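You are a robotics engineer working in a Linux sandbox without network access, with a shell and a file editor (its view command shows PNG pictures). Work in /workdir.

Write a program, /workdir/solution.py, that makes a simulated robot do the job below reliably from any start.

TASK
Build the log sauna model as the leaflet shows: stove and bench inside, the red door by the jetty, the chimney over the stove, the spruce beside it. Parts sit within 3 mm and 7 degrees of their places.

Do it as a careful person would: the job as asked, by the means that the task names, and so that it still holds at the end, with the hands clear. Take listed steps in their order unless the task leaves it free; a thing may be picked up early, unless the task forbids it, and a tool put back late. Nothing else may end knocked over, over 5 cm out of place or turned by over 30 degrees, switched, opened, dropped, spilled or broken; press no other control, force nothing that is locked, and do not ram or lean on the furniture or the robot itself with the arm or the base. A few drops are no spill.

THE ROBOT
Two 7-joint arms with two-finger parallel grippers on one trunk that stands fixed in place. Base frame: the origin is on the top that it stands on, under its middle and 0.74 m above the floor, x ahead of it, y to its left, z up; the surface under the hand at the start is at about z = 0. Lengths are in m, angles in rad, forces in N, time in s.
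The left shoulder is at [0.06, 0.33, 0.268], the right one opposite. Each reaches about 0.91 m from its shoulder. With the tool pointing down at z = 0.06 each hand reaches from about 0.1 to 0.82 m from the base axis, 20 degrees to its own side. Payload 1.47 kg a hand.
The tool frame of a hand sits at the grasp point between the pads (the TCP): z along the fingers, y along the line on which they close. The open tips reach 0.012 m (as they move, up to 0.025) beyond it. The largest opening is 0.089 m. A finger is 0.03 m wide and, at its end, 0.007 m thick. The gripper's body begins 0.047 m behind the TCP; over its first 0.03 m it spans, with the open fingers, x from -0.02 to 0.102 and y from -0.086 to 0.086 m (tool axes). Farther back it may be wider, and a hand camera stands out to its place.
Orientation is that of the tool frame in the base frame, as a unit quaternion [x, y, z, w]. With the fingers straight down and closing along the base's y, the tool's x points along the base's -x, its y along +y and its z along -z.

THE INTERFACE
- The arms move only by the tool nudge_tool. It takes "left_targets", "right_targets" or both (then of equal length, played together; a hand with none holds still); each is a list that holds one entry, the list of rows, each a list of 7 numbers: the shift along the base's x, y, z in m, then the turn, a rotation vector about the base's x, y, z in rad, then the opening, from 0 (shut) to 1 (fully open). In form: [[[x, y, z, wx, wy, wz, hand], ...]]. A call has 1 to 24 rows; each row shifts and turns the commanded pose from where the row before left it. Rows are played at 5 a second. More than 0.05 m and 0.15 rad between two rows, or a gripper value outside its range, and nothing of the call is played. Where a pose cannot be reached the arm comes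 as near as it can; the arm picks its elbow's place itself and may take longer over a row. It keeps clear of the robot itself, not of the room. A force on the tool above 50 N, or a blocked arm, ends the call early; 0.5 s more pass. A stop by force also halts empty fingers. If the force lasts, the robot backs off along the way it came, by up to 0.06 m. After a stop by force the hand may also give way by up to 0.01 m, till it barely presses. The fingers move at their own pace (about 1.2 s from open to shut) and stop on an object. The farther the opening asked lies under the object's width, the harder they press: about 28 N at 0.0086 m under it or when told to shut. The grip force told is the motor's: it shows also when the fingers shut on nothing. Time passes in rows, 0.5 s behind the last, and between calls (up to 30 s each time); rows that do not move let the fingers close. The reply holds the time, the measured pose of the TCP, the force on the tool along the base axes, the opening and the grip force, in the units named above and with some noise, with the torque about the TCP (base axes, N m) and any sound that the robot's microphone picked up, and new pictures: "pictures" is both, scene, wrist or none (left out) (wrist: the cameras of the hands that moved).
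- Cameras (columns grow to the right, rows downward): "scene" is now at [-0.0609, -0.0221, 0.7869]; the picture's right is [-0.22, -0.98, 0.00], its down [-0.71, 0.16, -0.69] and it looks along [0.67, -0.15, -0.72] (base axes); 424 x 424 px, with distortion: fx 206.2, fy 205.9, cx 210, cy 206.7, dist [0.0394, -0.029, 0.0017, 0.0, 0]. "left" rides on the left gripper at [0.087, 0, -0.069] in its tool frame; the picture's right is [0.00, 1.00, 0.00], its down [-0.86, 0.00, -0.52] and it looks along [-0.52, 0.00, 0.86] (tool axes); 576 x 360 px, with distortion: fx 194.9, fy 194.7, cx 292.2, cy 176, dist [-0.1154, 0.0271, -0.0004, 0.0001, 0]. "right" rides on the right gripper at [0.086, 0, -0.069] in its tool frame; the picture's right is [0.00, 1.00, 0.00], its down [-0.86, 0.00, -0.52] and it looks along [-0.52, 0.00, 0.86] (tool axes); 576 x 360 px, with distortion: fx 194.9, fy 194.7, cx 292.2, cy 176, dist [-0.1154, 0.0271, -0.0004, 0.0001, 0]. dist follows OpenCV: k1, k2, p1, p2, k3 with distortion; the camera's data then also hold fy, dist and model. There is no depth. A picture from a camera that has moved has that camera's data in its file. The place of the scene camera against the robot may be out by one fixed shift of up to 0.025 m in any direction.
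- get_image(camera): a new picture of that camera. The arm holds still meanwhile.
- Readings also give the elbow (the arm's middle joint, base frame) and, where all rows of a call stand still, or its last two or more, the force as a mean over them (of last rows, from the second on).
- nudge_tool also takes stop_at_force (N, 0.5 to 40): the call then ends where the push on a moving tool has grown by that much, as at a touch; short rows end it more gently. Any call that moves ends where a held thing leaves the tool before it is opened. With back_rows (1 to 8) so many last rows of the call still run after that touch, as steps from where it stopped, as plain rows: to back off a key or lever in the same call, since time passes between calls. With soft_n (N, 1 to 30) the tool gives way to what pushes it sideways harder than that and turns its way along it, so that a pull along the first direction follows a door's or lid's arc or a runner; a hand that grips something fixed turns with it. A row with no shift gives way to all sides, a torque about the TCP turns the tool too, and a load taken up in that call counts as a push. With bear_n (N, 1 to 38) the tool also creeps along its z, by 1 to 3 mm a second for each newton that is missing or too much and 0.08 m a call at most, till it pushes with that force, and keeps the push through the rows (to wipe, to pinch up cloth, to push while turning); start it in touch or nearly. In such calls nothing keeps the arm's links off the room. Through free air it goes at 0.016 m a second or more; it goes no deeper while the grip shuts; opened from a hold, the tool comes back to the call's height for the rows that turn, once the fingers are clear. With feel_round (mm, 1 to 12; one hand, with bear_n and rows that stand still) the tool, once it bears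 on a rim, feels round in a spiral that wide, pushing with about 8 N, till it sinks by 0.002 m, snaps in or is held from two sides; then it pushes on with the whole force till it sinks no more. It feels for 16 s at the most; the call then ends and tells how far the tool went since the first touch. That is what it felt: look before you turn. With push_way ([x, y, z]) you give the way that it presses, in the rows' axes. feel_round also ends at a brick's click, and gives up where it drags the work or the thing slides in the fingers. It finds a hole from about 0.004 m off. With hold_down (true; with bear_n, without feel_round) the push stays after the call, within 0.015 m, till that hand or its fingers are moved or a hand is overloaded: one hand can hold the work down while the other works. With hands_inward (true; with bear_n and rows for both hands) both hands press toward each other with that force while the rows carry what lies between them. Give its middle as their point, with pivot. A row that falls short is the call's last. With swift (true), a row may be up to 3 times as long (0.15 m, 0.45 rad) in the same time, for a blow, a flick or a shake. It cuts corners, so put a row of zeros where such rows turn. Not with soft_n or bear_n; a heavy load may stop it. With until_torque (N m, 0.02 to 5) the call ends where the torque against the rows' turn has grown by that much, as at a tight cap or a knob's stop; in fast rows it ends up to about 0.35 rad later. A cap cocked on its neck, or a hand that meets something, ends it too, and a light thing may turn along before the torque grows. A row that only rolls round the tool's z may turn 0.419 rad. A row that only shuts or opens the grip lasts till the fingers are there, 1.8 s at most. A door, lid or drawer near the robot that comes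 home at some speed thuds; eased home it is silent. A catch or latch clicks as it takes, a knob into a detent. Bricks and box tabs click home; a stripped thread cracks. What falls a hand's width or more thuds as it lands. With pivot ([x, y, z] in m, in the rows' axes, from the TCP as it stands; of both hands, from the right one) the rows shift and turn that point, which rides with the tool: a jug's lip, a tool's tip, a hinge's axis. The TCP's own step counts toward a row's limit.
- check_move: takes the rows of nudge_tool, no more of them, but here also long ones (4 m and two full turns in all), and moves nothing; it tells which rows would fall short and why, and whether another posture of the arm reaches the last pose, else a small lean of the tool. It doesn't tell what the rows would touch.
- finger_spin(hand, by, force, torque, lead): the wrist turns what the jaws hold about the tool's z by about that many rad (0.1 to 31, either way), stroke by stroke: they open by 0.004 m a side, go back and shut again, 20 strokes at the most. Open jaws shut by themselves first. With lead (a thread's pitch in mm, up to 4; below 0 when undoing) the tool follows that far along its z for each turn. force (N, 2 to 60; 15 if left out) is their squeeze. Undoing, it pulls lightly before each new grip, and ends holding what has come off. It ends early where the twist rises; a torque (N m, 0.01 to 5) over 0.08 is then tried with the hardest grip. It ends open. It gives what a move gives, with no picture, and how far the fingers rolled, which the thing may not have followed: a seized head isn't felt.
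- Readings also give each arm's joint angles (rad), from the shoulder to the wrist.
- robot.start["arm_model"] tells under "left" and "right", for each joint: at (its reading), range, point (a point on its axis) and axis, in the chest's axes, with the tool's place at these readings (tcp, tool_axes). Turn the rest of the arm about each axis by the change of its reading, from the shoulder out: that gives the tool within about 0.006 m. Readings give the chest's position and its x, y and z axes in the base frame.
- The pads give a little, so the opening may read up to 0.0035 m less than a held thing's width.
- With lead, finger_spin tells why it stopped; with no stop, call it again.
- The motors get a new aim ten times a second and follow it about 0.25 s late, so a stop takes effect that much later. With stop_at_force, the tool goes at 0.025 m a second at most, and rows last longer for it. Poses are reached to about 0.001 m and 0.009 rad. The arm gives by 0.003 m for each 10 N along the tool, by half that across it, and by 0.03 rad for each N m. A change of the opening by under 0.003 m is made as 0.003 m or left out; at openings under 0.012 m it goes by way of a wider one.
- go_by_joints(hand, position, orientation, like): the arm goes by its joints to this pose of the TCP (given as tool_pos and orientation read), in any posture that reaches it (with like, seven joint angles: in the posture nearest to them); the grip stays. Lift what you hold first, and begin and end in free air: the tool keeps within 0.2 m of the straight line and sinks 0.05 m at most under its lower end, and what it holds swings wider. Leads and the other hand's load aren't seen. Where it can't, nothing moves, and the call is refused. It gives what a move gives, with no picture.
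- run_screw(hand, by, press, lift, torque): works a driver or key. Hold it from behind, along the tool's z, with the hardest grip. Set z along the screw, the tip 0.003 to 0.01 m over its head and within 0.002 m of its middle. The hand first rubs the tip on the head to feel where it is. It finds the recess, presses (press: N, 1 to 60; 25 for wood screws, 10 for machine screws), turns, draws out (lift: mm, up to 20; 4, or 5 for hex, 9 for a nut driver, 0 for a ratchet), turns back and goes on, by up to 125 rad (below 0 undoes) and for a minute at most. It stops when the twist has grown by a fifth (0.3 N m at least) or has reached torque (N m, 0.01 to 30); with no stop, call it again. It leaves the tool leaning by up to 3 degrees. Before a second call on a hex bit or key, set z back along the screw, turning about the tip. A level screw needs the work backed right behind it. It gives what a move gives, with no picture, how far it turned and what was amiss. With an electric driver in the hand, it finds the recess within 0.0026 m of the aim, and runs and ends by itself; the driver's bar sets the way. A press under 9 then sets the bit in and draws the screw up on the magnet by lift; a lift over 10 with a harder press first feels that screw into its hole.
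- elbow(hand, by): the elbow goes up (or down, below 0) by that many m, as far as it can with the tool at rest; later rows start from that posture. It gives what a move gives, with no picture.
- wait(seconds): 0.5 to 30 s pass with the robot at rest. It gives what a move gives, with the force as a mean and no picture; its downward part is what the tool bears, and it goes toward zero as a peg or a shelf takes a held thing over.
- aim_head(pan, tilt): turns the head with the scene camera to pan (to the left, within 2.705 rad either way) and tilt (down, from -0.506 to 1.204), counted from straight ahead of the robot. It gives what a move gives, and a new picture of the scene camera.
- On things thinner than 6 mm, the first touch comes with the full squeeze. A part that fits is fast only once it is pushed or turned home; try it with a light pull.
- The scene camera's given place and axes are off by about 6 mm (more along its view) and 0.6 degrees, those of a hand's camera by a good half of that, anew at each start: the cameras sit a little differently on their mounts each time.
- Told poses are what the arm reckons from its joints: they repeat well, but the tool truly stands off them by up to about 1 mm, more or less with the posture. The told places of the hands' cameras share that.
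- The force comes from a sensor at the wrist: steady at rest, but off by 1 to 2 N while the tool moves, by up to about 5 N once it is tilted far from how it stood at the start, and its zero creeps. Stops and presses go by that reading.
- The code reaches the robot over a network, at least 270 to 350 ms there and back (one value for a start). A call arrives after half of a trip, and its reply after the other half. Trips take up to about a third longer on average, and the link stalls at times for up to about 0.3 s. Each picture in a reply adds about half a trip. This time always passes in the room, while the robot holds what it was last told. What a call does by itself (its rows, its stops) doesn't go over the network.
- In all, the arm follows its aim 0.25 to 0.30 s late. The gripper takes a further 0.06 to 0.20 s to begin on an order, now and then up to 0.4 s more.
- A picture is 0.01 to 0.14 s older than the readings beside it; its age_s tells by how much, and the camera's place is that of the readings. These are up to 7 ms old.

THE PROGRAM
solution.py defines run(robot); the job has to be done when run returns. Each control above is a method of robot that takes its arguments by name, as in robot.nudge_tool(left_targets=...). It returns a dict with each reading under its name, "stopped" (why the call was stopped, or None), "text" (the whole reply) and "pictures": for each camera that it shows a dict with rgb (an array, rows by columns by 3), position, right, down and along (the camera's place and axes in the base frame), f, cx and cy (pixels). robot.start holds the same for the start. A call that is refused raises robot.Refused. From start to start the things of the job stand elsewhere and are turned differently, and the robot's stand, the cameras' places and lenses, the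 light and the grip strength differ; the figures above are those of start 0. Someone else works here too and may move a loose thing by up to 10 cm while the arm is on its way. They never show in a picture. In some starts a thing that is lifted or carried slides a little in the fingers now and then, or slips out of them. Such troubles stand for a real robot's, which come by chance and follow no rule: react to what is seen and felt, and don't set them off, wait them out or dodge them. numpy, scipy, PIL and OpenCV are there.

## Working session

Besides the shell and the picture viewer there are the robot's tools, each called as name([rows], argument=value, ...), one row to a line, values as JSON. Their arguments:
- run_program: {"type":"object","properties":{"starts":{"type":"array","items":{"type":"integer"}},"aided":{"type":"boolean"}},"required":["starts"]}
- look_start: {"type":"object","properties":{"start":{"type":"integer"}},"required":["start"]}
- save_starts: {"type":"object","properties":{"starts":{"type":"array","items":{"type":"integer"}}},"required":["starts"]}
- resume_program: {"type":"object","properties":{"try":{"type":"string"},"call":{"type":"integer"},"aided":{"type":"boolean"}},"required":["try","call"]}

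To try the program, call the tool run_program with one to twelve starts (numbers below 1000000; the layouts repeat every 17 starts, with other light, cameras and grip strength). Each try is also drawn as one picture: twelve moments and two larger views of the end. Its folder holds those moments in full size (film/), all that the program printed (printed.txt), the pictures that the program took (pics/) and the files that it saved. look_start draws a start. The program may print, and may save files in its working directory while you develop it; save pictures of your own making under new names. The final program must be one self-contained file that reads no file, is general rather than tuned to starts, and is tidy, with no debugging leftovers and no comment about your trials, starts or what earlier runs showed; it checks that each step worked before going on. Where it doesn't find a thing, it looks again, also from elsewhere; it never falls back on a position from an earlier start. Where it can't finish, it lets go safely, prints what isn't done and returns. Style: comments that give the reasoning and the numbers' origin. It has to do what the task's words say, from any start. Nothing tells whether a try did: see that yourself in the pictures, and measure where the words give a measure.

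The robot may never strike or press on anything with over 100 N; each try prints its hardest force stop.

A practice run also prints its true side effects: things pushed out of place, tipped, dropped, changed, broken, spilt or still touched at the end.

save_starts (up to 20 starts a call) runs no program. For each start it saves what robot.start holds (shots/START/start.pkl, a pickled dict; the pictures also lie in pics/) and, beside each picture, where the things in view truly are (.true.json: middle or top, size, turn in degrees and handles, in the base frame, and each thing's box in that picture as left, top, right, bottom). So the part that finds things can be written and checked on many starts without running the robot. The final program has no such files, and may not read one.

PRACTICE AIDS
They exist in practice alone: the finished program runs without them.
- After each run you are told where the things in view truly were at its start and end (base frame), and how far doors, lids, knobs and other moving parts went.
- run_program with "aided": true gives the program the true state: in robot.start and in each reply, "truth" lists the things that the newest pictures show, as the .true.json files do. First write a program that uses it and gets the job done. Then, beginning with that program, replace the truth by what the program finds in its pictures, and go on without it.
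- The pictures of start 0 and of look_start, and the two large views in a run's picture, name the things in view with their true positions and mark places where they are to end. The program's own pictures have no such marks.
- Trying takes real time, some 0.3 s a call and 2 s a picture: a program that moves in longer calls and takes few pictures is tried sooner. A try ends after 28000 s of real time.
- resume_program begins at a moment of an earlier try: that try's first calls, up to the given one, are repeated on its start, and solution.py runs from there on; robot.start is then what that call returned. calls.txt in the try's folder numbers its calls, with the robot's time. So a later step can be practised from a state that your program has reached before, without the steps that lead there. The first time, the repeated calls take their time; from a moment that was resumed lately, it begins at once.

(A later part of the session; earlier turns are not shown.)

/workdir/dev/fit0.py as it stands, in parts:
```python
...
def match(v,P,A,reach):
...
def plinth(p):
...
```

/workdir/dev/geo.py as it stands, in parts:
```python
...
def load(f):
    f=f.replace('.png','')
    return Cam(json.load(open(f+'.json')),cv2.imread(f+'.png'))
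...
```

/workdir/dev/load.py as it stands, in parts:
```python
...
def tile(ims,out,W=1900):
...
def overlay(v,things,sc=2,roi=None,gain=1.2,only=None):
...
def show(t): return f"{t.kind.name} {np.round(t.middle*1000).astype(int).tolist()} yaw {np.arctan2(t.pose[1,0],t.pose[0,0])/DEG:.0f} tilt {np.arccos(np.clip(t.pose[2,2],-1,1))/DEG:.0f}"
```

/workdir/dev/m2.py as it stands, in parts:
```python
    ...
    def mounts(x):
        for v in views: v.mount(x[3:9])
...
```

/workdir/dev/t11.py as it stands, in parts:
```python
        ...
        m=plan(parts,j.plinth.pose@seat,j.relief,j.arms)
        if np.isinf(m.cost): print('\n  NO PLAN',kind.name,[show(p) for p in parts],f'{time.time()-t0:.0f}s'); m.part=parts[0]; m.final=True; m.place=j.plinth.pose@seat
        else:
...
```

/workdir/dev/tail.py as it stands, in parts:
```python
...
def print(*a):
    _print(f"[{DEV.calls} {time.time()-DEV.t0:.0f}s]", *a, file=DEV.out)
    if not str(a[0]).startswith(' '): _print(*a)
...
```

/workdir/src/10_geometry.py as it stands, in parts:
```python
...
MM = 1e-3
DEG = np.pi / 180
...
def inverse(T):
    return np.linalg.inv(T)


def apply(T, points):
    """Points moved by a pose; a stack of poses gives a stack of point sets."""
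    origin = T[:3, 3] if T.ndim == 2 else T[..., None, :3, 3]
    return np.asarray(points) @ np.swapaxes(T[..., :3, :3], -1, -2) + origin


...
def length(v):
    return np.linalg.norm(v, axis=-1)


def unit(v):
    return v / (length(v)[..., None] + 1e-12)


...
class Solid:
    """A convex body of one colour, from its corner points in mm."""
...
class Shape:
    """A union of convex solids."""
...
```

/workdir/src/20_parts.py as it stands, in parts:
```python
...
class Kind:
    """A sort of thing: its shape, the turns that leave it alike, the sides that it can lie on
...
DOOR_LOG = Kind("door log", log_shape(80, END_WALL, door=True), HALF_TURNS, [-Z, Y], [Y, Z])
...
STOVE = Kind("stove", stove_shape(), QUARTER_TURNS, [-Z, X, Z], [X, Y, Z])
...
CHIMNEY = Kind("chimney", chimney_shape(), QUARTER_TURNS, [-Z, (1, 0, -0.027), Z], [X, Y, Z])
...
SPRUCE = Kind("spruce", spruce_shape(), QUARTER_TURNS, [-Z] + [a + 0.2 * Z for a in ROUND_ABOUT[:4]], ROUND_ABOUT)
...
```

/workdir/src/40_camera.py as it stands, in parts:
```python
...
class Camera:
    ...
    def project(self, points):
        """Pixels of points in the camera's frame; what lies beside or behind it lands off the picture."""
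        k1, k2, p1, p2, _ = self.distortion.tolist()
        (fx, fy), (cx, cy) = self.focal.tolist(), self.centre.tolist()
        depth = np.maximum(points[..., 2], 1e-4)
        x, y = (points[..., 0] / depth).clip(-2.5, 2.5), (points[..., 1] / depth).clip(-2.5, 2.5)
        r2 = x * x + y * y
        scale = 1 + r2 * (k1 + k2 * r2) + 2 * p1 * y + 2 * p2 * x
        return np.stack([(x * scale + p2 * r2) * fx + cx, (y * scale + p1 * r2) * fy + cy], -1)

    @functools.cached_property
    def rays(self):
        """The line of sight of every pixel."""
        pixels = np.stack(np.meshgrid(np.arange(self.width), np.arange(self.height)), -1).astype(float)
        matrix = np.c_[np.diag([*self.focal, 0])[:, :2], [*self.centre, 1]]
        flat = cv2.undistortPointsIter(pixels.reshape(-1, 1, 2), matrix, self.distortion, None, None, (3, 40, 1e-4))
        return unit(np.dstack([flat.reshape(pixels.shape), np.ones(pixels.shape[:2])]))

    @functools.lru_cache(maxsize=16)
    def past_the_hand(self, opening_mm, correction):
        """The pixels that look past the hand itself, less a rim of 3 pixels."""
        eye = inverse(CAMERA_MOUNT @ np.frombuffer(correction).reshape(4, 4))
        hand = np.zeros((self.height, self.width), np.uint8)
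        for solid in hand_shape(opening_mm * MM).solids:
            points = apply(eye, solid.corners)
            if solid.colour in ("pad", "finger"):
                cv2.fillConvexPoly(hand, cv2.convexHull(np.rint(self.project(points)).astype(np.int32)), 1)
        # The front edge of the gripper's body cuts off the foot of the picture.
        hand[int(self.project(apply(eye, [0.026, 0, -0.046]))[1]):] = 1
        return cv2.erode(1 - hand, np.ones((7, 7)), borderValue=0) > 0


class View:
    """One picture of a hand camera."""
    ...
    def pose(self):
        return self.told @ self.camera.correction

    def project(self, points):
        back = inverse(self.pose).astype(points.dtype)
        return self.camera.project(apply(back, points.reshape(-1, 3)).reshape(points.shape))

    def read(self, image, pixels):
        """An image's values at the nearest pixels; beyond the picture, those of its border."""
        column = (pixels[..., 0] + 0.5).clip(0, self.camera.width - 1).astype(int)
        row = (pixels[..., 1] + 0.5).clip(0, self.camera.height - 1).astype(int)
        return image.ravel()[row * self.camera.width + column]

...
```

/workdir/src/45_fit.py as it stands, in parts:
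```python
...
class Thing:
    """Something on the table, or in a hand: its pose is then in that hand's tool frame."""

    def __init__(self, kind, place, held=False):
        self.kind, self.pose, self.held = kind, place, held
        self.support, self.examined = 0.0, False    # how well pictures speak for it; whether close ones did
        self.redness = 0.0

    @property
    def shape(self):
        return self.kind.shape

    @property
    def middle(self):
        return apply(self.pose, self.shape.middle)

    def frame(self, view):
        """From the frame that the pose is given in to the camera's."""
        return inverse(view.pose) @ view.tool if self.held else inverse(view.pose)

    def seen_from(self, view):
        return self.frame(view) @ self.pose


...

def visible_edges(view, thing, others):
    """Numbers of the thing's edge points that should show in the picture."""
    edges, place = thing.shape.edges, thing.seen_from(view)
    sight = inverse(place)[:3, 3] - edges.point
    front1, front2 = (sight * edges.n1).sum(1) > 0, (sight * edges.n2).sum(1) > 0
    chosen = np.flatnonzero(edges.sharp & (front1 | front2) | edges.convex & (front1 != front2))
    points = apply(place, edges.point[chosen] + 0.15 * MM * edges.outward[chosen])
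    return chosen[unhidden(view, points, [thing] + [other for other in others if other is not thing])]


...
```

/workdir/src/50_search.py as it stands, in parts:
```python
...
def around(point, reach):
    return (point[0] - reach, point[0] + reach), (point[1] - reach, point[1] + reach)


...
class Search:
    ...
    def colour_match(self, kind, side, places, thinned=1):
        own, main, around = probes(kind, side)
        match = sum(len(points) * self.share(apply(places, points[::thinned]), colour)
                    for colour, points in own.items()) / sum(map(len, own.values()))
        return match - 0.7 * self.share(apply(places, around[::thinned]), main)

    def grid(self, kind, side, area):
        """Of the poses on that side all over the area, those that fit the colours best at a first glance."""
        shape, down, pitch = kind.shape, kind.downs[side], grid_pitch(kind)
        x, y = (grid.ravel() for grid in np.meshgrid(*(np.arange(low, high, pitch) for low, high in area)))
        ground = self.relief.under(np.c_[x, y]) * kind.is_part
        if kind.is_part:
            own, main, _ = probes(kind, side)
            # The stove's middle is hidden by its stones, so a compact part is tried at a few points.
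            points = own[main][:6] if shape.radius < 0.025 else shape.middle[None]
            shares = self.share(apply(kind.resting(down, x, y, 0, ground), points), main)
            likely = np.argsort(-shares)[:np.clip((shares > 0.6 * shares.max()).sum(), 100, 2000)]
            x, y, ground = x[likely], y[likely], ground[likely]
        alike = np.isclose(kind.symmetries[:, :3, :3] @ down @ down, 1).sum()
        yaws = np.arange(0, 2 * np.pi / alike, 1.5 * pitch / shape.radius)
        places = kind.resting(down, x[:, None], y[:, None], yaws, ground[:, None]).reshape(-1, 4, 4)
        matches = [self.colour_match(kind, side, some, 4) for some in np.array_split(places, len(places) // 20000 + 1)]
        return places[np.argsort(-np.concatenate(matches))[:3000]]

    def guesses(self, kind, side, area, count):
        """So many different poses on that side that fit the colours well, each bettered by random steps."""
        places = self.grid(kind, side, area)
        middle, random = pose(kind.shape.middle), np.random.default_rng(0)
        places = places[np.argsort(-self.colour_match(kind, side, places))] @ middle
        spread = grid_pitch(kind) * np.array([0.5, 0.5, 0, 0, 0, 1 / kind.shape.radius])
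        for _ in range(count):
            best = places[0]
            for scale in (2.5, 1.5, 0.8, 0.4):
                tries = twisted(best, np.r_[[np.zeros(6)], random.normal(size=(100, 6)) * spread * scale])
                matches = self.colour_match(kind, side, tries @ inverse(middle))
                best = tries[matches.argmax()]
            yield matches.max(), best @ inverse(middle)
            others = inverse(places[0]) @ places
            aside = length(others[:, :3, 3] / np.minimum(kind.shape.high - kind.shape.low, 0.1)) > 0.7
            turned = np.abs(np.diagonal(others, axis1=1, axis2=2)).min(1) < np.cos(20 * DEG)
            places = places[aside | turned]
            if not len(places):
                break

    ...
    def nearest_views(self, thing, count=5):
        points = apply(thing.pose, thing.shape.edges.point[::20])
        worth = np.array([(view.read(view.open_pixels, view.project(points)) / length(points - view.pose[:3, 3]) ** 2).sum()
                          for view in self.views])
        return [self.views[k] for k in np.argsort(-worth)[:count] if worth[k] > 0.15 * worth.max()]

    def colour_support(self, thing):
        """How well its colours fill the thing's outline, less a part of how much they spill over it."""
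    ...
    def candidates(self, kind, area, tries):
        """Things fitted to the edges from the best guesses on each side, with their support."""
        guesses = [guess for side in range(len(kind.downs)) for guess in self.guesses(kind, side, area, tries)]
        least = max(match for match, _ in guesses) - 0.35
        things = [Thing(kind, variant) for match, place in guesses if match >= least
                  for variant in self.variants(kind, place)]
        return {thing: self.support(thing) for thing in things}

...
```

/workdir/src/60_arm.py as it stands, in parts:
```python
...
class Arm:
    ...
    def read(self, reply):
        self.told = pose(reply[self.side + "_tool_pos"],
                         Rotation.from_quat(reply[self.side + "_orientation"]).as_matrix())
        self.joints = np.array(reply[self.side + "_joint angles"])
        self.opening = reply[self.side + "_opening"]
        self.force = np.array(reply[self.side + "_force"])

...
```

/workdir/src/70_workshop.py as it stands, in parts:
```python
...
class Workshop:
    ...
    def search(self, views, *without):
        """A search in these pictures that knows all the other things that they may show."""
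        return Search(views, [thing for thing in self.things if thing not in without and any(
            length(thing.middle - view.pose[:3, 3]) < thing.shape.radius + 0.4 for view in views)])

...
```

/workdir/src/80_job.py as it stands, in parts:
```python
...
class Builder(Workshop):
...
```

```bash
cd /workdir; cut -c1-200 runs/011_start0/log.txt
```

```text
[13 46s]    calibrated right [ 2.552 -2.953 -8.943 -8.936  2.585 -0.415]
[38 97s]    calibrated left [ 1.619 -1.483 -0.235 -4.8   -5.237  7.212]
[40 152s]    table [461, -133, 0] yaw 0 tilt 0 s0.00 0
[40 152s]    leaflet [245, -189, 130] yaw 4 tilt 0 s0.49 0
[40 152s]    narrow tray [535, 85, 4] yaw 0 tilt 0 s0.59 0
[40 152s]    wide tray [531, -469, 4] yaw 2 tilt 0 s0.38 0
[40 152s]    plinth [487, -159, 15] yaw 86 tilt 0 s0.51 0
[40 152s]    roof [391, -571, 35] yaw 88 tilt 4 s0.41 0
[40 152s]    long log [449, 83, 18] yaw 90 tilt 0 s0.66 -0.52
[40 152s]    long log [625, 85, 20] yaw 90 tilt 0 s0.65 -0.67
[40 152s]    long log [537, 84, 18] yaw 90 tilt 0 s0.62 -0.68
[40 152s]    door log [493, 84, 18] yaw 90 tilt 0 s0.59 0.46
[40 152s]    door log [581, 84, 18] yaw 90 tilt 1 s0.56 0.46
[40 152s]    door log [670, 84, 17] yaw 90 tilt 1 s0.50 0.37
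[40 152s]    bench [621, -490, 25] yaw 102 tilt 0 s0.69 0
[40 152s]    gable [463, -380, 31] yaw 91 tilt 0 s0.66 0
[40 152s]    short log [600, -377, 18] yaw 92 tilt 0 s0.66 0
[40 152s]    short log [555, -378, 19] yaw 91 tilt 0 s0.63 0
[40 152s]    short log [508, -379, 19] yaw 91 tilt 1 s0.64 0
[40 152s]    short log [647, -332, 18] yaw 97 tilt 0 s0.57 0
[40 152s]    gable [418, -382, 31] yaw 91 tilt 0 s0.59 0
[40 152s]    spruce [367, 254, 10] yaw 5 tilt 102 s0.44 0
[40 152s]    chimney [389, 18, 29] yaw -4 tilt 0 s0.72 0
[40 152s]    stove [671, -541, 27] yaw 2 tilt 0 s0.47 0
[40 152s]  == step 0 bench
[47 194s]    find_near roof -> roof [390, -571, 34] yaw 89 tilt 4 s0.59
[58 224s]    find_near door log -> door log [669, 84, 18] yaw 90 tilt 0 s0.73
[70 254s]    find_near spruce -> spruce [369, 253, 11] yaw 6 tilt 102 s0.65
[82 286s]    find_near stove -> stove [670, -541, 26] yaw 92 tilt 0 s0.41
[82 287s]    take right bench [621, -490, 25] yaw 102 tilt 0 s0.69 cost 1.7 final True handover False slant [0, 0] grip [-6.  0. 47.] w 14
[86 298s]    confirm bench [621, -490, 25] yaw 103 tilt 0 s0.71 [ 0.2  0.2 -0.1  0.2  0.7 16.6] 0
[111 368s]    find_near bench -> bench [627, -588, 24] yaw 105 tilt 1 s0.62
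[111 368s] the fingers did not close on the bench as they should
[111 368s]  == step 0 bench
[111 368s]    take right bench [627, -588, 24] yaw 105 tilt 1 s0.62 cost 1.7 final True handover False slant [1, 0] grip [-6.  0. 47.] w 14
[114 377s]    confirm bench [627, -588, 25] yaw 105 tilt 1 s0.62 [-0.2  0.2  0.3  0.4 -0.2  1.4] 0
[125 404s]    load 0.88 0.9 [-0.   0.   0.   0.7  0.1 -0.4] [  0.4   0.1  -2.    1.1 -39.    0.8]
[125 404s]    plinth 0.94 [-1.1 -1.9  0.  -0.   0.   9.6]
[129 415s]      stopped: stopped in row 5 (right hand): the force on the tool changed by as much as was asked; the commanded pose now lies on the row's line, as far along as t
[129 415s]    short 0.6 [-0.1  0.2  0.6  2.5  0.8  0.2] [-0.1  0.1  1.1]
[133 422s]    put 0.97 [-0.3  0.1  0.6 -7.   1.7  1. ]
[133 422s]  == step 1 stove
[133 423s]    take right stove [670, -541, 26] yaw 92 tilt 0 s0.41 cost 1.6 final True handover False slant [0, 0] grip [-5. -0. 38.] w 22
[137 432s]    confirm stove [671, -540, 26] yaw 92 tilt 0 s0.53 [ 0.1  0.4 -0.3  1.5  0.2 -2.8] 0
[148 462s]    load 0.7 0.66 [-0.1 -0.  -0.  -0.3 -1.  -0.1] [ -0.8  -0.    0.3  -0.3 -20.4  -0.2]
[148 462s]    plinth 0.95 [ 0.1 -0.4 -0.   0.   0.  -0.2]
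[152 472s]    short -1.5 [ 0.6  0.2 -0.8  4.8 -7.1  2. ] [0.1 0.4 1.3]
[156 479s]    put 0.88 [ 0.6  0.7 -0.7 10.3  0.6  4.4]
[156 479s]  == step 2 door log
[156 480s]    take right door log [493, 84, 18] yaw 90 tilt 0 s0.59 cost 1.6 final True handover False slant [0, 0] grip [ 0. -0. 23.] w 16
[160 489s]    confirm door log [493, 84, 19] yaw 90 tilt 0 s0.87 [ 0.8  0.1  1.1  1.3 -0.1  1.7] 0.55
[171 516s]    load 0.93 0.93 [ 0.  -0.  -0.   0.5 -0.7 -0.2] [ 0.1 -0.  -0.1  0.4 -0.2 -0.3]
[171 517s]    plinth 0.95 [-0.2 -0.2  0.  -0.   0.   0.5]
[175 527s]      stopped: stopped in row 5 (right hand): the force on the tool changed by as much as was asked; the commanded pose now lies on the row's line, as far along as t
[175 527s]    short 0.6 [ 0.3 -0.3  0.6  5.6 -4.9  1.2] [0.  0.4 0.9]
[179 534s]    put 0.94 [ 0.8  0.3  0.6  2.8 -3.8  2.2]
[179 534s]  == step 3 long log
[179 535s]    take right long log [449, 83, 18] yaw 90 tilt 0 s0.66 cost 1.4 final True handover False slant [0, 0] grip [ 0. -0. 19.] w 14
[183 542s]    confirm long log [450, 83, 19] yaw 90 tilt 0 s0.86 [ 0.7  0.1  0.8 -0.9 -0.2 -1.9] -0.59
[194 570s]    load 0.93 0.93 [-0.   0.   0.1  0.2 -0.8 -0.2] [-0.1  0.   0.3  0.2 -2.9 -0.1]
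[194 570s]    plinth 0.9 [-0.2  0.5 -0.   0.   0.   0.6]
[198 581s]      stopped: stopped in row 5 (right hand): the force on the tool changed by as much as was asked; the commanded pose now lies on the row's line, as far along as t
[198 581s]    short 0.4 [-0.   0.2  0.4 -3.2  0.3  1.7] [0.2 0.1 0.4]
[202 588s]    put 0.94 [ 0.4  0.5  0.4 -3.  -1.2  5.5]
[202 588s]  == step 4 short log
[202 589s]    take right short log [555, -378, 19] yaw 91 tilt 0 s0.63 cost 6.5 final True handover False slant [30, 30] grip [-31.  -0.  33.] w 14
[206 598s]    confirm short log [555, -379, 19] yaw 92 tilt 0 s0.76 [ 0.  -0.8  0.3  1.4 -0.3  3.1] 0
[217 624s]    load 0.91 0.92 [-0.  -0.   0.   0.2  0.1 -0.5] [-0.3 -0.   0.3  0.1 -0.8 -0.5]
[217 624s]    plinth 0.92 [0.1 0.2 0.  0.  0.  0.3]
[221 635s]      stopped: stopped in row 5 (right hand): the force on the tool changed by as much as was asked; the commanded pose now lies on the row's line, as far along as t
[221 635s]    short 0.6 [-0.4 -0.6  0.6 -7.5  3.1 -0.9] [0.8 0.7 0.6]
[225 642s]    put 0.92 [-0.6 -0.7  0.8 -5.3  1.4 -4.1]
[225 642s]  == step 5 short log
[225 643s]    take right short log [600, -377, 18] yaw 92 tilt 0 s0.66 cost 3.9 final True handover False slant [15, 15] grip [23. -0. 28.] w 14
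[228 649s]    confirm short log [601, -377, 19] yaw 92 tilt 0 s0.87 [ 0.8 -0.6  0.8  0.7  0.1  0.3] 0
[239 674s]    load 0.94 0.95 [-0.  -0.   0.  -0.9 -0.6 -1.2] [-0.  -0.   0.1 -0.9 -1.7 -1.4]
[239 674s]    plinth 0.95 [ 0.6 -0.2 -0.   0.   0.  -0.3]
[243 685s]      stopped: stopped in row 5 (right hand): the force on the tool changed by as much as was asked; the commanded pose now lies on the row's line, as far along as t
[243 685s]    short 0.4 [-0.1 -0.2  0.4  5.9  2.4 -4.6] [0.1 0.3 0.5]
[247 692s]    put 0.96 [-0.3 -0.2  0.5  5.5 -1.8 -3.7]
[247 692s]  == step 6 door log
[247 693s]    take right door log [581, 84, 18] yaw 90 tilt 1 s0.56 cost 1.4 final True handover False slant [1, 0] grip [ 0. -0. 19.] w 16
[250 700s]    confirm door log [581, 83, 18] yaw 90 tilt 1 s0.87 [ 0.5 -0.1  0.8  1.4  0.1  3.6] 0.62
[261 727s]    load 0.89 0.89 [ 0.  -0.  -0.  -0.  -1.  -0.5] [ 0.1 -0.  -0.2  0.  -1.  -0.7]
[261 727s]    plinth 0.95 [-0.6 -0.4  0.   0.   0.  -0.7]
[265 738s]    short -1.5 [ 0.6  0.6  0.2  7.1 -1.   1.1] [-0.3  0.1  3.3]
[269 746s]    put 0.97 [-0.2  0.6  0.4  6.5  0.8  0.1]
[269 746s]  == step 7 long log
[269 747s]    take right long log [625, 85, 20] yaw 90 tilt 0 s0.65 cost 1.9 final True handover False slant [15, 15] grip [-6. -0. 22.] w 14
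[272 755s]    confirm long log [626, 83, 19] yaw 90 tilt 0 s0.88 [ 0.6 -2.4 -0.6 -1.1  0.3  2.4] -0.52
[283 784s]    load 0.72 0.93 [0.2 0.  0.2 0.5 0.2 0. ] [ 0.  -0.   1.4 -0.1 -3.5 -0.1]
[283 784s]    plinth 0.97 [ 0.1  0.6 -0.  -0.   0.   0.5]
[287 794s]      stopped: stopped in row 5 (right hand): the force on the tool changed by as much as was asked; the commanded pose now lies on the row's line, as far along as t
[287 794s]    short 1.2 [ 0.3  0.6  1.2  1.3  1.2 -1.9] [0.5 0.4 0.8]
[291 802s]    put 0.94 [-0.2  0.6  1.2  0.6  1.4 -2.2]
[291 802s]  == step 8 short log
[291 803s]    take right short log [508, -379, 19] yaw 91 tilt 1 s0.64 cost 1.3 final True handover False slant [1, 0] grip [ 0. -0. 18.] w 14
[294 811s]    confirm short log [509, -380, 19] yaw 92 tilt 1 s0.83 [ 0.4 -0.4  0.5  0.1 -0.1  2.9] 0
[305 838s]    load 0.95 0.95 [-0.   0.  -0.   0.1 -1.  -0.6] [-0.2  0.   0.2  0.1 -3.6 -0.7]
[305 838s]    plinth 0.94 [-0.5 -0.3 -0.  -0.   0.  -0.4]
[309 850s]      stopped: stopped in row 5 (right hand): the force on the tool changed by as much as was asked; the commanded pose now lies on the row's line, as far along as t
[309 850s]    short 1.1 [ 0.5 -0.2  1.1 -2.9  0.9  6.5] [-0.2  0.   1.1]
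[313 857s]    put 0.93 [ 0.6 -0.3  1.2 -2.2  0.9  5.7]
[313 857s]  == step 9 short log
[313 858s]    take right short log [647, -332, 18] yaw 97 tilt 0 s0.57 cost 1.3 final True handover False slant [0, 0] grip [ 0. -0. 18.] w 14
[316 865s]    confirm short log [648, -332, 18] yaw 97 tilt 0 s0.86 [ 0.5 -0.3  0.6 -0.6 -0.2 -0.6] 0
[327 892s]    load 0.94 0.98 [-0.   0.  -0.1 -0.2 -0.4  0.3] [ 0.1  0.  -0.5 -0.2 -1.4  0.1]
[327 892s]    plinth 0.97 [ 0.8 -0.3 -0.  -0.   0.   0.4]
[331 903s]      stopped: stopped in row 5 (right hand): the force on the tool changed by as much as was asked; the commanded pose now lies on the row's line, as far along as t
[331 903s]    short 2.6 [ 0.5 -0.5  2.6 -0.5 -2.3 -1.6] [ 0.1  0.3 -0.1]
[333 965s]    felt [  2.8   1.6   0.3   2.6 -10.3   7.7] [-2.4  2.2  5.3]
[337 975s]    put 0.92 [2.5 1.5 0.6 5.2 2.6 6.9]
[337 975s]  == step 10 door log
[337 976s]    take right door log [669, 84, 18] yaw 90 tilt 0 s0.73 cost 3.1 final True handover False slant [15, 15] grip [-6. -0. 22.] w 16
[340 984s]    confirm door log [669, 84, 19] yaw 90 tilt 0 s0.87 [-0.  -0.1  0.3 -0.1 -0.5 -1. ] 0.63
[350 1009s]    load 0.85 0.85 [ 0.  -0.  -0.   0.5 -0.6 -0.2] [ 0.  -0.  -0.   0.5 -0.8 -0.3]
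[350 1009s]    plinth 0.97 [-0.4  0.1 -0.   0.   0.   0.5]
[354 1022s]      stopped: stopped in row 5 (right hand): the force on the tool changed by as much as was asked; the commanded pose now lies on the row's line, as far along as t
[354 1022s]    short 1.2 [ 0.8  0.3  1.2 -3.1  1.  -0.4] [0.  0.3 1.3]
[358 1030s]    put 0.89 [ 0.7  0.3  1.2 -1.3  1.6  1.9]
[358 1030s]  == step 11 long log
[358 1031s]    take right long log [537, 84, 18] yaw 90 tilt 0 s0.62 cost 1.4 final True handover False slant [0, 0] grip [ 0. -0. 19.] w 14
[361 1039s]    confirm long log [537, 83, 19] yaw 90 tilt 0 s0.89 [ 0.7 -0.5  1.1  1.2  0.1  6.6] -0.62
[372 1065s]    load 0.88 0.88 [ 0.   0.  -0.   0.2 -0.9  0. ] [ 0.1  0.  -0.1  0.2 -0.3 -0. ]
[372 1065s]    plinth 0.99 [-0.1  0.5 -0.   0.   0.  -0.2]
[376 1076s]      stopped: stopped in row 4 (right hand): the force on the tool changed by as much as was asked; the commanded pose now lies on the row's line, as far along as t
[376 1076s]    short 0.9 [1.3 0.5 0.9 0.  2.1 2.7] [0.3 0.2 0.6]
[380 1085s]    put 0.92 [ 0.2  0.4  1.1 -2.4 -0.   1.9]
[380 1085s]  == step 12 gable
[380 1086s]    take right gable [463, -380, 31] yaw 91 tilt 0 s0.66 cost 0.9 final True handover False slant [0, 0] grip [ 0. -0. 32.] w 14
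[383 1093s]    confirm gable [462, -381, 31] yaw 92 tilt 0 s0.84 [-0.9 -0.5 -0.2 -1.7 -0.4 12.4] 0
[393 1117s]    load 0.95 0.91 [-0.   0.   0.   0.  -0.5  0.6] [ -0.5   0.    0.3   0.  -14.2   0.3]
[393 1117s]    plinth 0.96 [ 0.  -0.2 -0.  -0.   0.  -1. ]
[397 1130s]      stopped: stopped in row 5 (right hand): the force on the tool changed by as much as was asked; the commanded pose now lies on the row's line, as far along as t
[397 1130s]    short 1.3 [ 0.7  0.2  1.3 -1.6  0.3 -0.6] [0.3 0.5 0.8]
[401 1139s]    put 0.96 [ 0.3  0.2  1.4 -0.5  4.3  2.4]
[401 1139s]  == step 13 gable
[401 1140s]    take right gable [418, -382, 31] yaw 91 tilt 0 s0.59 cost 1.0 final True handover False slant [0, 0] grip [ 0. -0. 32.] w 14
[405 1151s]    confirm gable [417, -381, 31] yaw 92 tilt 0 s0.84 [-0.7  0.9  0.2  1.  -0.  12.4] 0
[416 1181s]    load 0.9 0.96 [ 0.   0.  -0.   0.3 -0.1 -0.5] [ -0.5  -0.    1.    0.3 -11.8  -0.7]
[416 1181s]    plinth 0.97 [ 0.8 -0.1  0.  -0.  -0.   0.4]
[420 1194s]      stopped: stopped in row 5 (right hand): the force on the tool changed by as much as was asked; the commanded pose now lies on the row's line, as far along as t
[420 1194s]    short 2.2 [-0.4 -0.2  2.2 -1.8  2.8  1.1] [0.6 0.4 0.8]
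[422 1271s]    felt [ 1.4 -3.1  1.5  2.2 -2.  -6.3] [2.7 2.2 6.8]
[426 1282s]    put 0.93 [ 0.6 -2.9  1.3  0.6 -4.7 -3.7]
[426 1282s]  == step 14 roof
[426 1283s]    take right roof [390, -571, 34] yaw 89 tilt 4 s0.59 cost 1.7 final True handover False slant [4, 0] grip [ 0. -0. 72.] w 12
[430 1292s]    confirm roof [390, -571, 34] yaw 89 tilt 4 s0.71 [-0.  -0.5 -0.1  2.3 -1.   0.6] 0
[441 1321s]    load 0.88 0.89 [ 0.   0.   0.   0.4 -0.4 -0. ] [ 0.   0.   0.1  0.4 -0.6 -0. ]
[441 1321s]    plinth 1.0 [-0.8  0.3 -0.   0.  -0.  -0.2]
[445 1335s]      stopped: stopped in row 5 (right hand): the force on the tool changed by as much as was asked; the commanded pose now lies on the row's line, as far along as t
[445 1335s]    short 1.4 [ 0.5 -0.5  1.4  5.9 -2.   2. ] [0.2 0.3 0.7]
[449 1343s]    put 0.9 [ 0.4 -0.6  1.   3.5  0.5  1.8]
[449 1343s]  == step 15 spruce
[449 1356s]    take right spruce [369, 253, 11] yaw 6 tilt 102 s0.65 cost 23.3 final True handover True slant [3, 105] grip [-13. -13.   8.] w 29
[452 1375s]    confirm spruce [369, 253, 12] yaw 5 tilt 102 s0.63 [-0.3  0.1  0.2 -0.9 -0.4 -3.6] 0
[460 1394s] the robot refused a move: it found no way there; nothing moved
[460 1394s] end: built 15 1394s cpu 122s
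```

View /workdir/runs/011_start0/film.png

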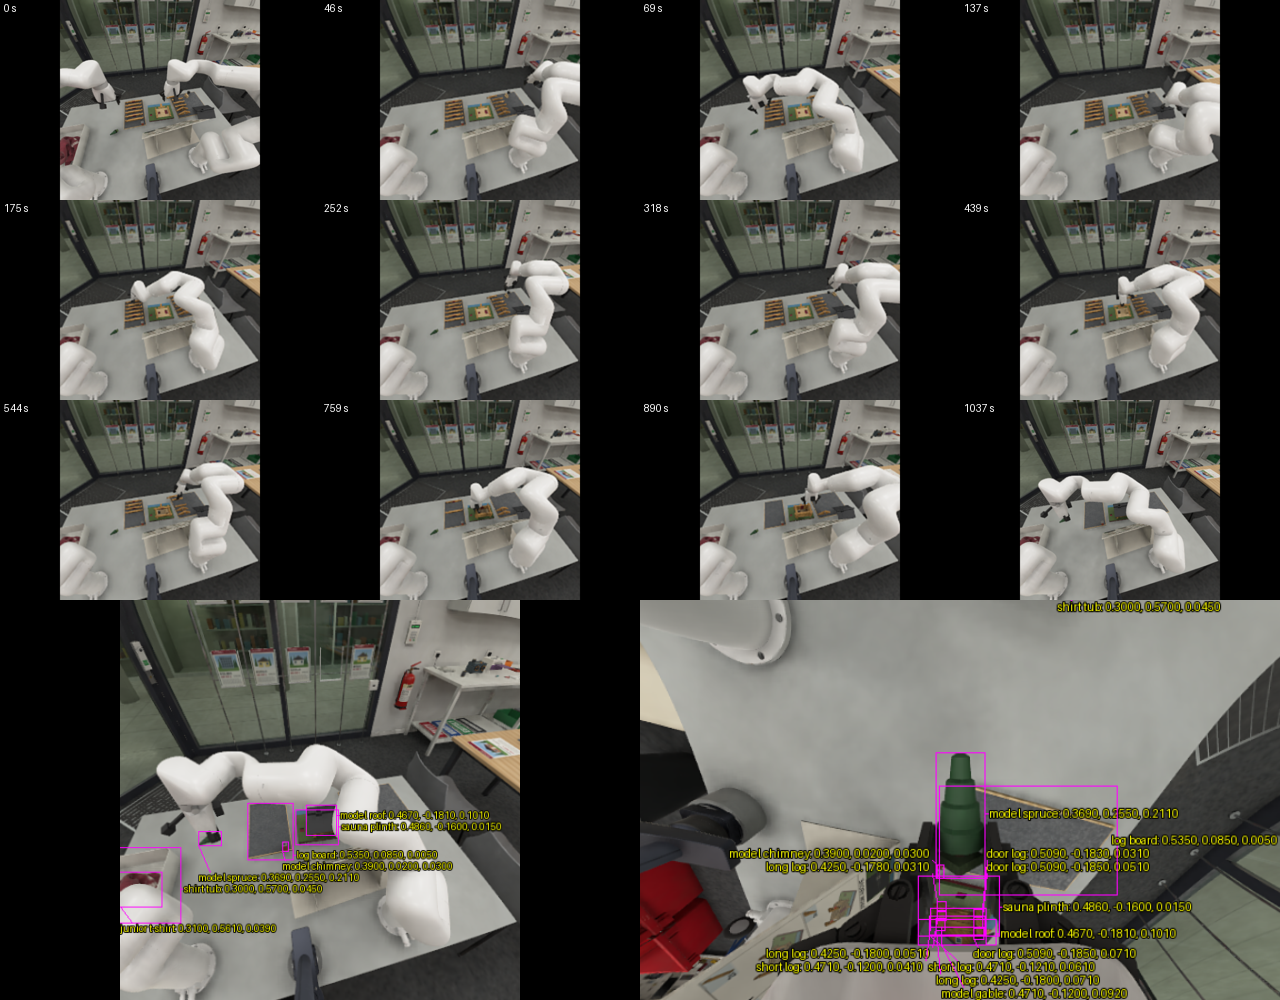

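```bash
cd /workdir; cut -c1-170 runs/011_start3/log.txt | grep -v -e 'log \[' -e 'gable \[' | head -40; python3 -c "
import pickle,numpy as np
print(pickle.load(open('dev/mounts.pkl','rb')))"
```

```text
[13 41s]    calibrated right [-1.983 -0.659  4.273 -4.275  3.433  6.323]
[38 93s]    calibrated left [-3.129  2.228 -2.825  3.748 -0.821  8.028]
[40 158s]    table [463, 4, 0] yaw 0 tilt 0 s0.00 0
[40 158s]    leaflet [254, -186, 130] yaw 1 tilt 0 s0.48 0
[40 158s]    narrow tray [522, 79, 4] yaw 4 tilt 0 s0.56 0
[40 158s]    wide tray [539, -468, 4] yaw 1 tilt 0 s0.43 0
[40 158s]    plinth [535, -150, 15] yaw 3 tilt 0 s0.72 0
[40 158s]    roof [433, -612, 35] yaw -175 tilt 4 s0.46 0
[40 158s]    bench [645, -527, 25] yaw 91 tilt 0 s0.73 0
[40 158s]    spruce [368, 108, 40] yaw 33 tilt 0 s0.46 0
[40 158s]    chimney [404, -9, 28] yaw 3 tilt 0 s0.54 0
[40 158s]    stove [728, -579, 11] yaw 4 tilt 90 s0.27 0
[40 158s]  == step 0 bench
[47 203s]    find_near roof -> roof [432, -611, 34] yaw -175 tilt 4 s0.58
[64 249s]    find_near spruce -> spruce [369, 109, 41] yaw 38 tilt 0 s0.40
[75 279s]    find_near chimney -> chimney [405, -8, 29] yaw 92 tilt 0 s0.60
[92 327s]    find_near stove -> None
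[128 423s]    find_near stove -> None
[164 524s]    find_near stove -> None
[200 624s]    find_near stove -> None
[200 625s]    take right bench [645, -527, 25] yaw 91 tilt 0 s0.73 cost 1.7 final True handover False slant [0, 0] grip [-6.  0. 47.] w 14
[203 634s]    confirm bench [644, -527, 25] yaw 91 tilt 0 s0.75 [-0.3  0.3  0.2  0.1 -0.3 -4.5] 0
[214 663s]    load 0.9 0.95 [-0.   0.1  0.   0.3  1.7  0.6] [-0.   0.1  0.3 -0.2 17.2  0.9]
[214 663s]    plinth 0.96 [ 0.7 -2.3 -0.   0.   0.  10.1]
[218 672s]      stopped: stopped in row 5 (right hand): the force on the tool changed by as much as was asked; the commanded pose now lies on the row's line, as far along
[218 672s]    short 0.8 [-0.   0.   0.8  1.2 -2.1 -3.1] [0.3 0.  0.5]
[222 679s]    put 0.81 [ 0.1 -0.9  0.8 -3.9  2.4 -7. ]
[222 679s]  == step 1 stove
[259 775s]    find_near stove -> None
[295 880s]    find_near stove -> None
[331 988s]    find_near stove -> None
[331 988s] no stove is to be seen
[331 988s]  == step 1 stove
[367 1087s]    find_near stove -> None
[403 1190s]    find_near stove -> None
[439 1300s]    find_near stove -> None
[439 1300s] no stove is to be seen
[439 1300s]  == step 1 stove
[475 1402s]    find_near stove -> None
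[511 1499s]    find_near stove -> None
{'right': array([ 3.14586092, -2.9309385 , -8.14392726, -7.71612955, -0.88129306,
        4.06228459]), 'left': array([ 1.56411688, -1.4157128 ,  0.14367327, -1.84784234, -2.38728488,
        3.13662715])}
```

```bash
cd /workdir; cat >> dev/load.py <<'EOF'
class _R: pass
def restore(run,state):
    r=_R(); r.start=pickle.load(open(f'/workdir/runs/{run}/start.pkl','rb')); j=Builder(r)
    kinds={k.name:k for k in globals().values() if isinstance(k,Kind)}
    def f(x):
        k=kinds.get(x['kind']) or Kind(x['kind'],Shape([Solid(x['corners']/MM,'white')]),[],[-Z])
        t=Thing(k,x['pose']); vars(t).update({a:b for a,b in x.items() if a not in('kind','corners')}); return t
    d=state if isinstance(state,dict) else pickle.load(open(f'/workdir/runs/{run}/state{state:04d}.pkl','rb'))
    j.plinth=d['plinth'] and f(d['plinth'])
    for n in ('fixtures','loose','built','unseen'): setattr(j,n,[f(x) for x in d[n]])
    for a,x in zip(j.arms,d['arms']):
        vars(a).update({k:v for k,v in x.items() if k not in('load','correction','white')})
        a.load=x['load'] and f(x['load']); a.camera.correction,a.camera.white=x['correction'],x['white']
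    return j
def looks(run,lo,hi=None):
    """(job state at the last look, views)"""
    L=[pickle.load(open(f,'rb')) for f in sorted(glob.glob(f'/workdir/runs/{run}/look*.pkl')) if lo<=int(f[-8:-4])<=(hi or lo)]
    j=restore(run,L[-1]['state']); V=[]
    for l in L:
        v=View(getattr(j,l['side']).camera,l['pic'],l['opening']); v.call,v.truth,v.by=l['call'],l['truth'],l['by']; V.append(v)
    return j,V
def crop(v,c,r=40,sc=4,things=(),gain=1.4):
    u=v.project(np.array(c,float)).astype(int); lo=np.clip(u-r,0,[576-2*r,360-2*r])
    return overlay(v,list(things),sc,(*lo,*(lo+2*r)),gain)
EOF
cat > dev/t9.py <<'EOF'
exec(open('/workdir/dev/load.py').read())
j,V=looks('011_start3',76,92); print([v.call for v in V])
c=[0.73,-0.578,0.011]
S=j.search(V[:3]); C=S.candidates(STOVE,around(c,0.025),4)
for t,s in sorted(C.items(),key=lambda x:-x[1])[:5]: print(round(s,2),show(t),round(S.colour_support(t),2))
t=max(C,key=C.get)
tile([crop(v,c) for v in V]+[crop(v,c,things=[t]) for v in V],'v/a.png',1600)
EOF
python3 dev/t9.py
```

```text
[79, 83, 87, 90, 92]
0.11 stove [724, -579, 18] yaw 89 tilt 0 0.45
0.11 stove [723, -586, 10] yaw 63 tilt 90 0.51
0.1 stove [723, -586, 10] yaw 58 tilt 90 0.52
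0.1 stove [720, -585, 10] yaw 81 tilt 90 0.46
0.08 stove [720, -575, 12] yaw 164 tilt 90 0.48
```

View /workdir/v/a.png

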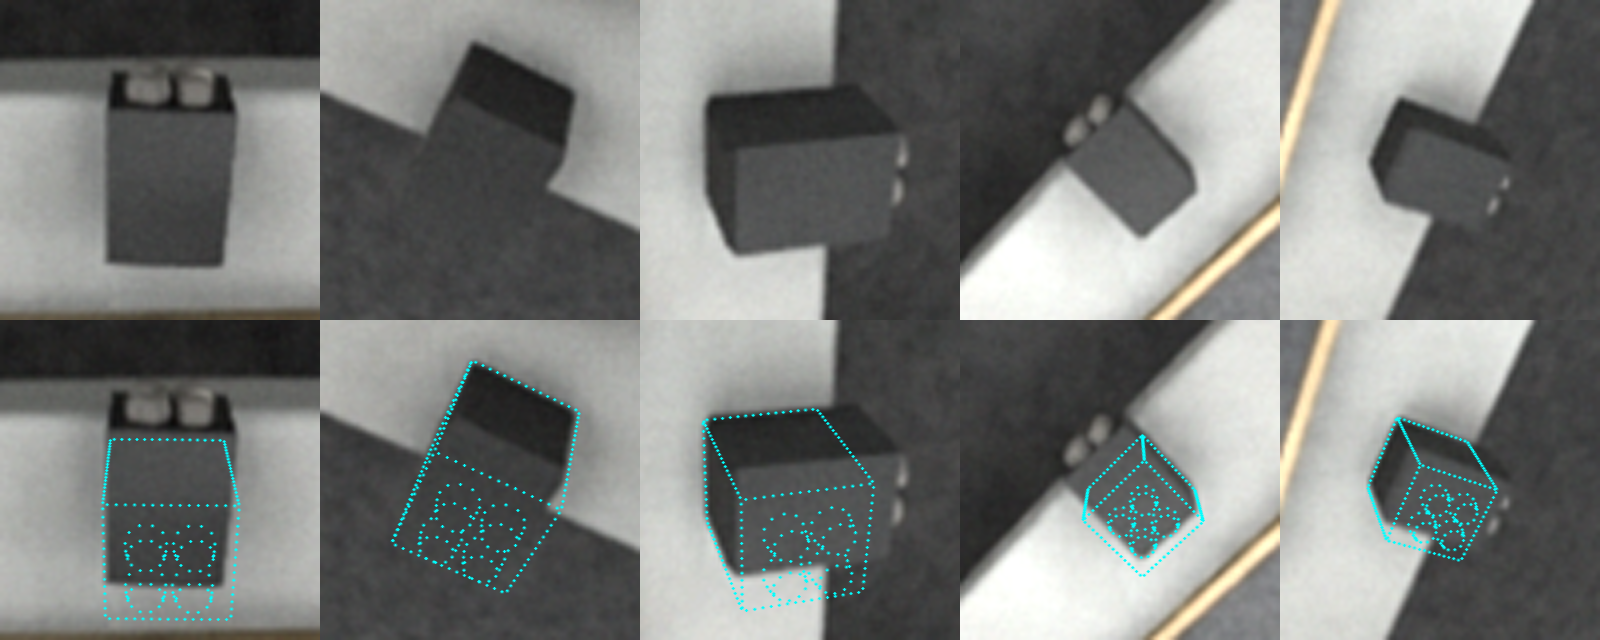

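```bash
cd /workdir
python3 - <<'EOF'
p='/workdir/src/40_camera.py'
s=open(p).read()
s=s.replace('''    @property
    def open_pixels(self):''','''    @functools.cached_property
    def edge_nearness(self):
        """For eight directions: 255 on the picture's edges that run that way, fading over 4 pixels."""
        smooth = cv2.GaussianBlur(np.log(self.rgb + 12), (0, 0), 0.9)
        slopes = np.stack([cv2.Sobel(smooth, -1, 1, 0), cv2.Sobel(smooth, -1, 0, 1)], -1)
        slope = np.take_along_axis(slopes, length(slopes).argmax(2)[..., None, None], 2)[:, :, 0]
        on_edge = cv2.Canny(*cv2.split((100 * slope).astype(np.int16)), 15, 30, L2gradient=True) > 0
        maps = []
        for angle in np.arange(8) * np.pi / 8:
            along = np.abs(unit(slope) @ [np.cos(angle), np.sin(angle)]) < np.sin(20 * DEG)
            away = cv2.distanceTransform(1 - (on_edge & along).astype(np.uint8), cv2.DIST_L2, 3)
            maps.append(255 * np.maximum(1 - away / 4, 0))
        return np.array(maps, np.uint8)

    @property
    def open_pixels(self):''')
s=s.replace('''    def read(self, image, pixels):''','''    def read(self, image, pixels, layer=0):''').replace("image.ravel()[row * self.camera.width + column]","image.ravel()[(layer * self.camera.height + row) * self.camera.width + column]")
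open(p,'w').write(s)

p='/workdir/src/45_fit.py'
s=open(p).read()
s=s.replace('''    sight = inverse(place)[:3, 3] - edges.point
    front1, front2 = (sight * edges.n1).sum(1) > 0, (sight * edges.n2).sum(1) > 0
    chosen = np.flatnonzero(edges.sharp & (front1 | front2) | edges.convex & (front1 != front2))
''','''    chosen = np.flatnonzero(facing(edges, inverse(place)[:3, 3]))
''')
s=s.replace('''def visible_edges(''','''def facing(edges, eye):
    """Which edge points show from the eye (or from a stack of eyes), if nothing stands in front of them."""
    front1, front2 = (eye @ normal.T > (edges.point * normal).sum(1) for normal in (edges.n1, edges.n2))
    return edges.sharp & (front1 | front2) | edges.convex & (front1 != front2)


def visible_edges(''')
open(p,'w').write(s)

p='/workdir/src/50_search.py'
s=open(p).read()
s=s.replace('''    def grid(self, kind, side, area):''','''    def edge_match(self, kind, places):
        """How near the pictures' edges lie to those of the thing in each pose (up to 1)."""
        edges = kind.shape.edges
        some = np.linspace(0, len(edges.point) - 1, 120 if edges.sharp.mean() > 0.5 else 300).astype(int)
        edges = SimpleNamespace(**{name: column[some] for name, column in vars(edges).items()})
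        here, on = (apply(places, edges.point + step * edges.along).astype(np.float32) for step in (0, MM))
        total, count = 0, 1e-9
        for view in self.nearest_views(Thing(kind, places[0]), 4):
            pixels = view.project(here)
            shown = facing(edges, (inverse(places) @ view.pose)[:, :3, 3]) & view.read(view.open_pixels, pixels)
            way = view.project(on) - pixels
            layer = np.rint(np.arctan2(way[..., 1], way[..., 0]) * 8 / np.pi).astype(int) % 8
            total, count = total + (view.read(view.edge_nearness, pixels, layer) * shown).sum(1) / 255, count + shown.sum(1)
        return total / count

    def grid(self, kind, side, area):''')
s=s.replace('''        places = self.grid(kind, side, area)
        middle, random = pose(kind.shape.middle), np.random.default_rng(0)
        places = places[np.argsort(-self.colour_match(kind, side, places))] @ middle
''','''        def match(places):
            # In a small area there is time to weigh the edges as well.
            colours = self.colour_match(kind, side, places)
            return colours if np.ptp(area[0]) > 0.06 else colours / 2 + self.edge_match(kind, places)

        places = self.grid(kind, side, area)
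        middle, random = pose(kind.shape.middle), np.random.default_rng(0)
        places = places[np.argsort(-match(places))] @ middle
''').replace("matches = self.colour_match(kind, side, tries @ inverse(middle))","matches = match(tries @ inverse(middle))").replace("that fit the colours well, each","that fit the pictures well, each")
open(p,'w').write(s)
EOF
cat > dev/t9.py <<'EOF'
exec(open('/workdir/dev/load.py').read())
ims=[]
for run,lo,hi,kind,c in (('011_start3',76,87,STOVE,[0.73,-0.578,0.011]),('011_start3',48,60,SPRUCE,[.369,.109,.04]),('011_start0',59,70,SPRUCE,[.369,.253,.01]),('011_start0',71,82,STOVE,[.67,-.541,.026]),('011_start3',65,75,CHIMNEY,[.405,-.008,.03]),('011_start0',48,58,DOOR_LOG,[.669,.084,.018])):
    j,V=looks(run,lo,hi); V=V[:3]; j.loose=[t for t in j.loose if length(t.middle-c)>0.02]; t0=time.time()
    S=j.search(V); C=S.candidates(kind,around(c,0.025),4); print([v.call for v in V],f'{time.time()-t0:.0f}s')
    for t,s in sorted(C.items(),key=lambda x:-x[1])[:4]: print('  ',round(s,2),show(t),round(S.colour_support(t),2),S.edge_match(kind,t.pose[None]))
    t=max(C,key=C.get)
    ims+=[crop(v,c,50,3,things=[t]) for v in V]
tile(ims,'v/a.png',1800)
EOF
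python3 dev/t9.py
```

```text
[79, 83, 87] 3s
   0.47 stove [731, -579, 10] yaw -128 tilt 90 0.61 [0.519]
   0.46 stove [731, -579, 10] yaw -128 tilt 90 0.61 [0.519]
   0.16 stove [725, -585, 11] yaw 77 tilt 90 0.55 [0.236]
   0.16 stove [725, -585, 11] yaw 78 tilt 90 0.55 [0.236]
[50, 54, 58] 4s
   0.55 spruce [351, 107, 34] yaw 19 tilt 0 0.66 [0.644]
   0.54 spruce [350, 107, 34] yaw 110 tilt 0 0.67 [0.646]
   0.53 spruce [351, 107, 34] yaw 40 tilt 0 0.66 [0.614]
   0.39 spruce [369, 107, 42] yaw 100 tilt 0 0.61 [0.633]
[62, 66, 70] 3s
   0.64 spruce [369, 253, 12] yaw 6 tilt 102 0.71 [0.649]
   0.64 spruce [369, 253, 12] yaw 6 tilt 102 0.71 [0.649]
   0.56 spruce [369, 253, 11] yaw -9 tilt 102 0.7 [0.589]
   0.56 spruce [369, 253, 11] yaw -9 tilt 102 0.69 [0.59]
[74, 78, 82] 2s
   0.41 stove [671, -541, 26] yaw 92 tilt 0 0.48 [0.775]
   0.41 stove [670, -541, 26] yaw 2 tilt 0 0.47 [0.768]
   0.41 stove [671, -541, 26] yaw 92 tilt 0 0.48 [0.776]
   0.4 stove [670, -541, 26] yaw 2 tilt 0 0.47 [0.767]
[67, 71, 75] 3s
   0.6 chimney [405, -8, 29] yaw 2 tilt 0 0.71 [0.674]
   0.6 chimney [405, -8, 29] yaw 92 tilt 0 0.71 [0.673]
   0.6 chimney [405, -8, 29] yaw 92 tilt 0 0.71 [0.673]
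   0.6 chimney [405, -8, 29] yaw 2 tilt 0 0.71 [0.675]
[50, 54, 58] 2s
   0.73 door log [669, 84, 18] yaw 90 tilt 0 0.79 [0.725]
   0.73 door log [669, 84, 18] yaw 90 tilt 0 0.79 [0.724]
   0.33 door log [671, 84, 16] yaw 91 tilt 90 0.63 [0.494]
   0.33 door log [671, 84, 16] yaw 90 tilt 90 0.63 [0.493]
```

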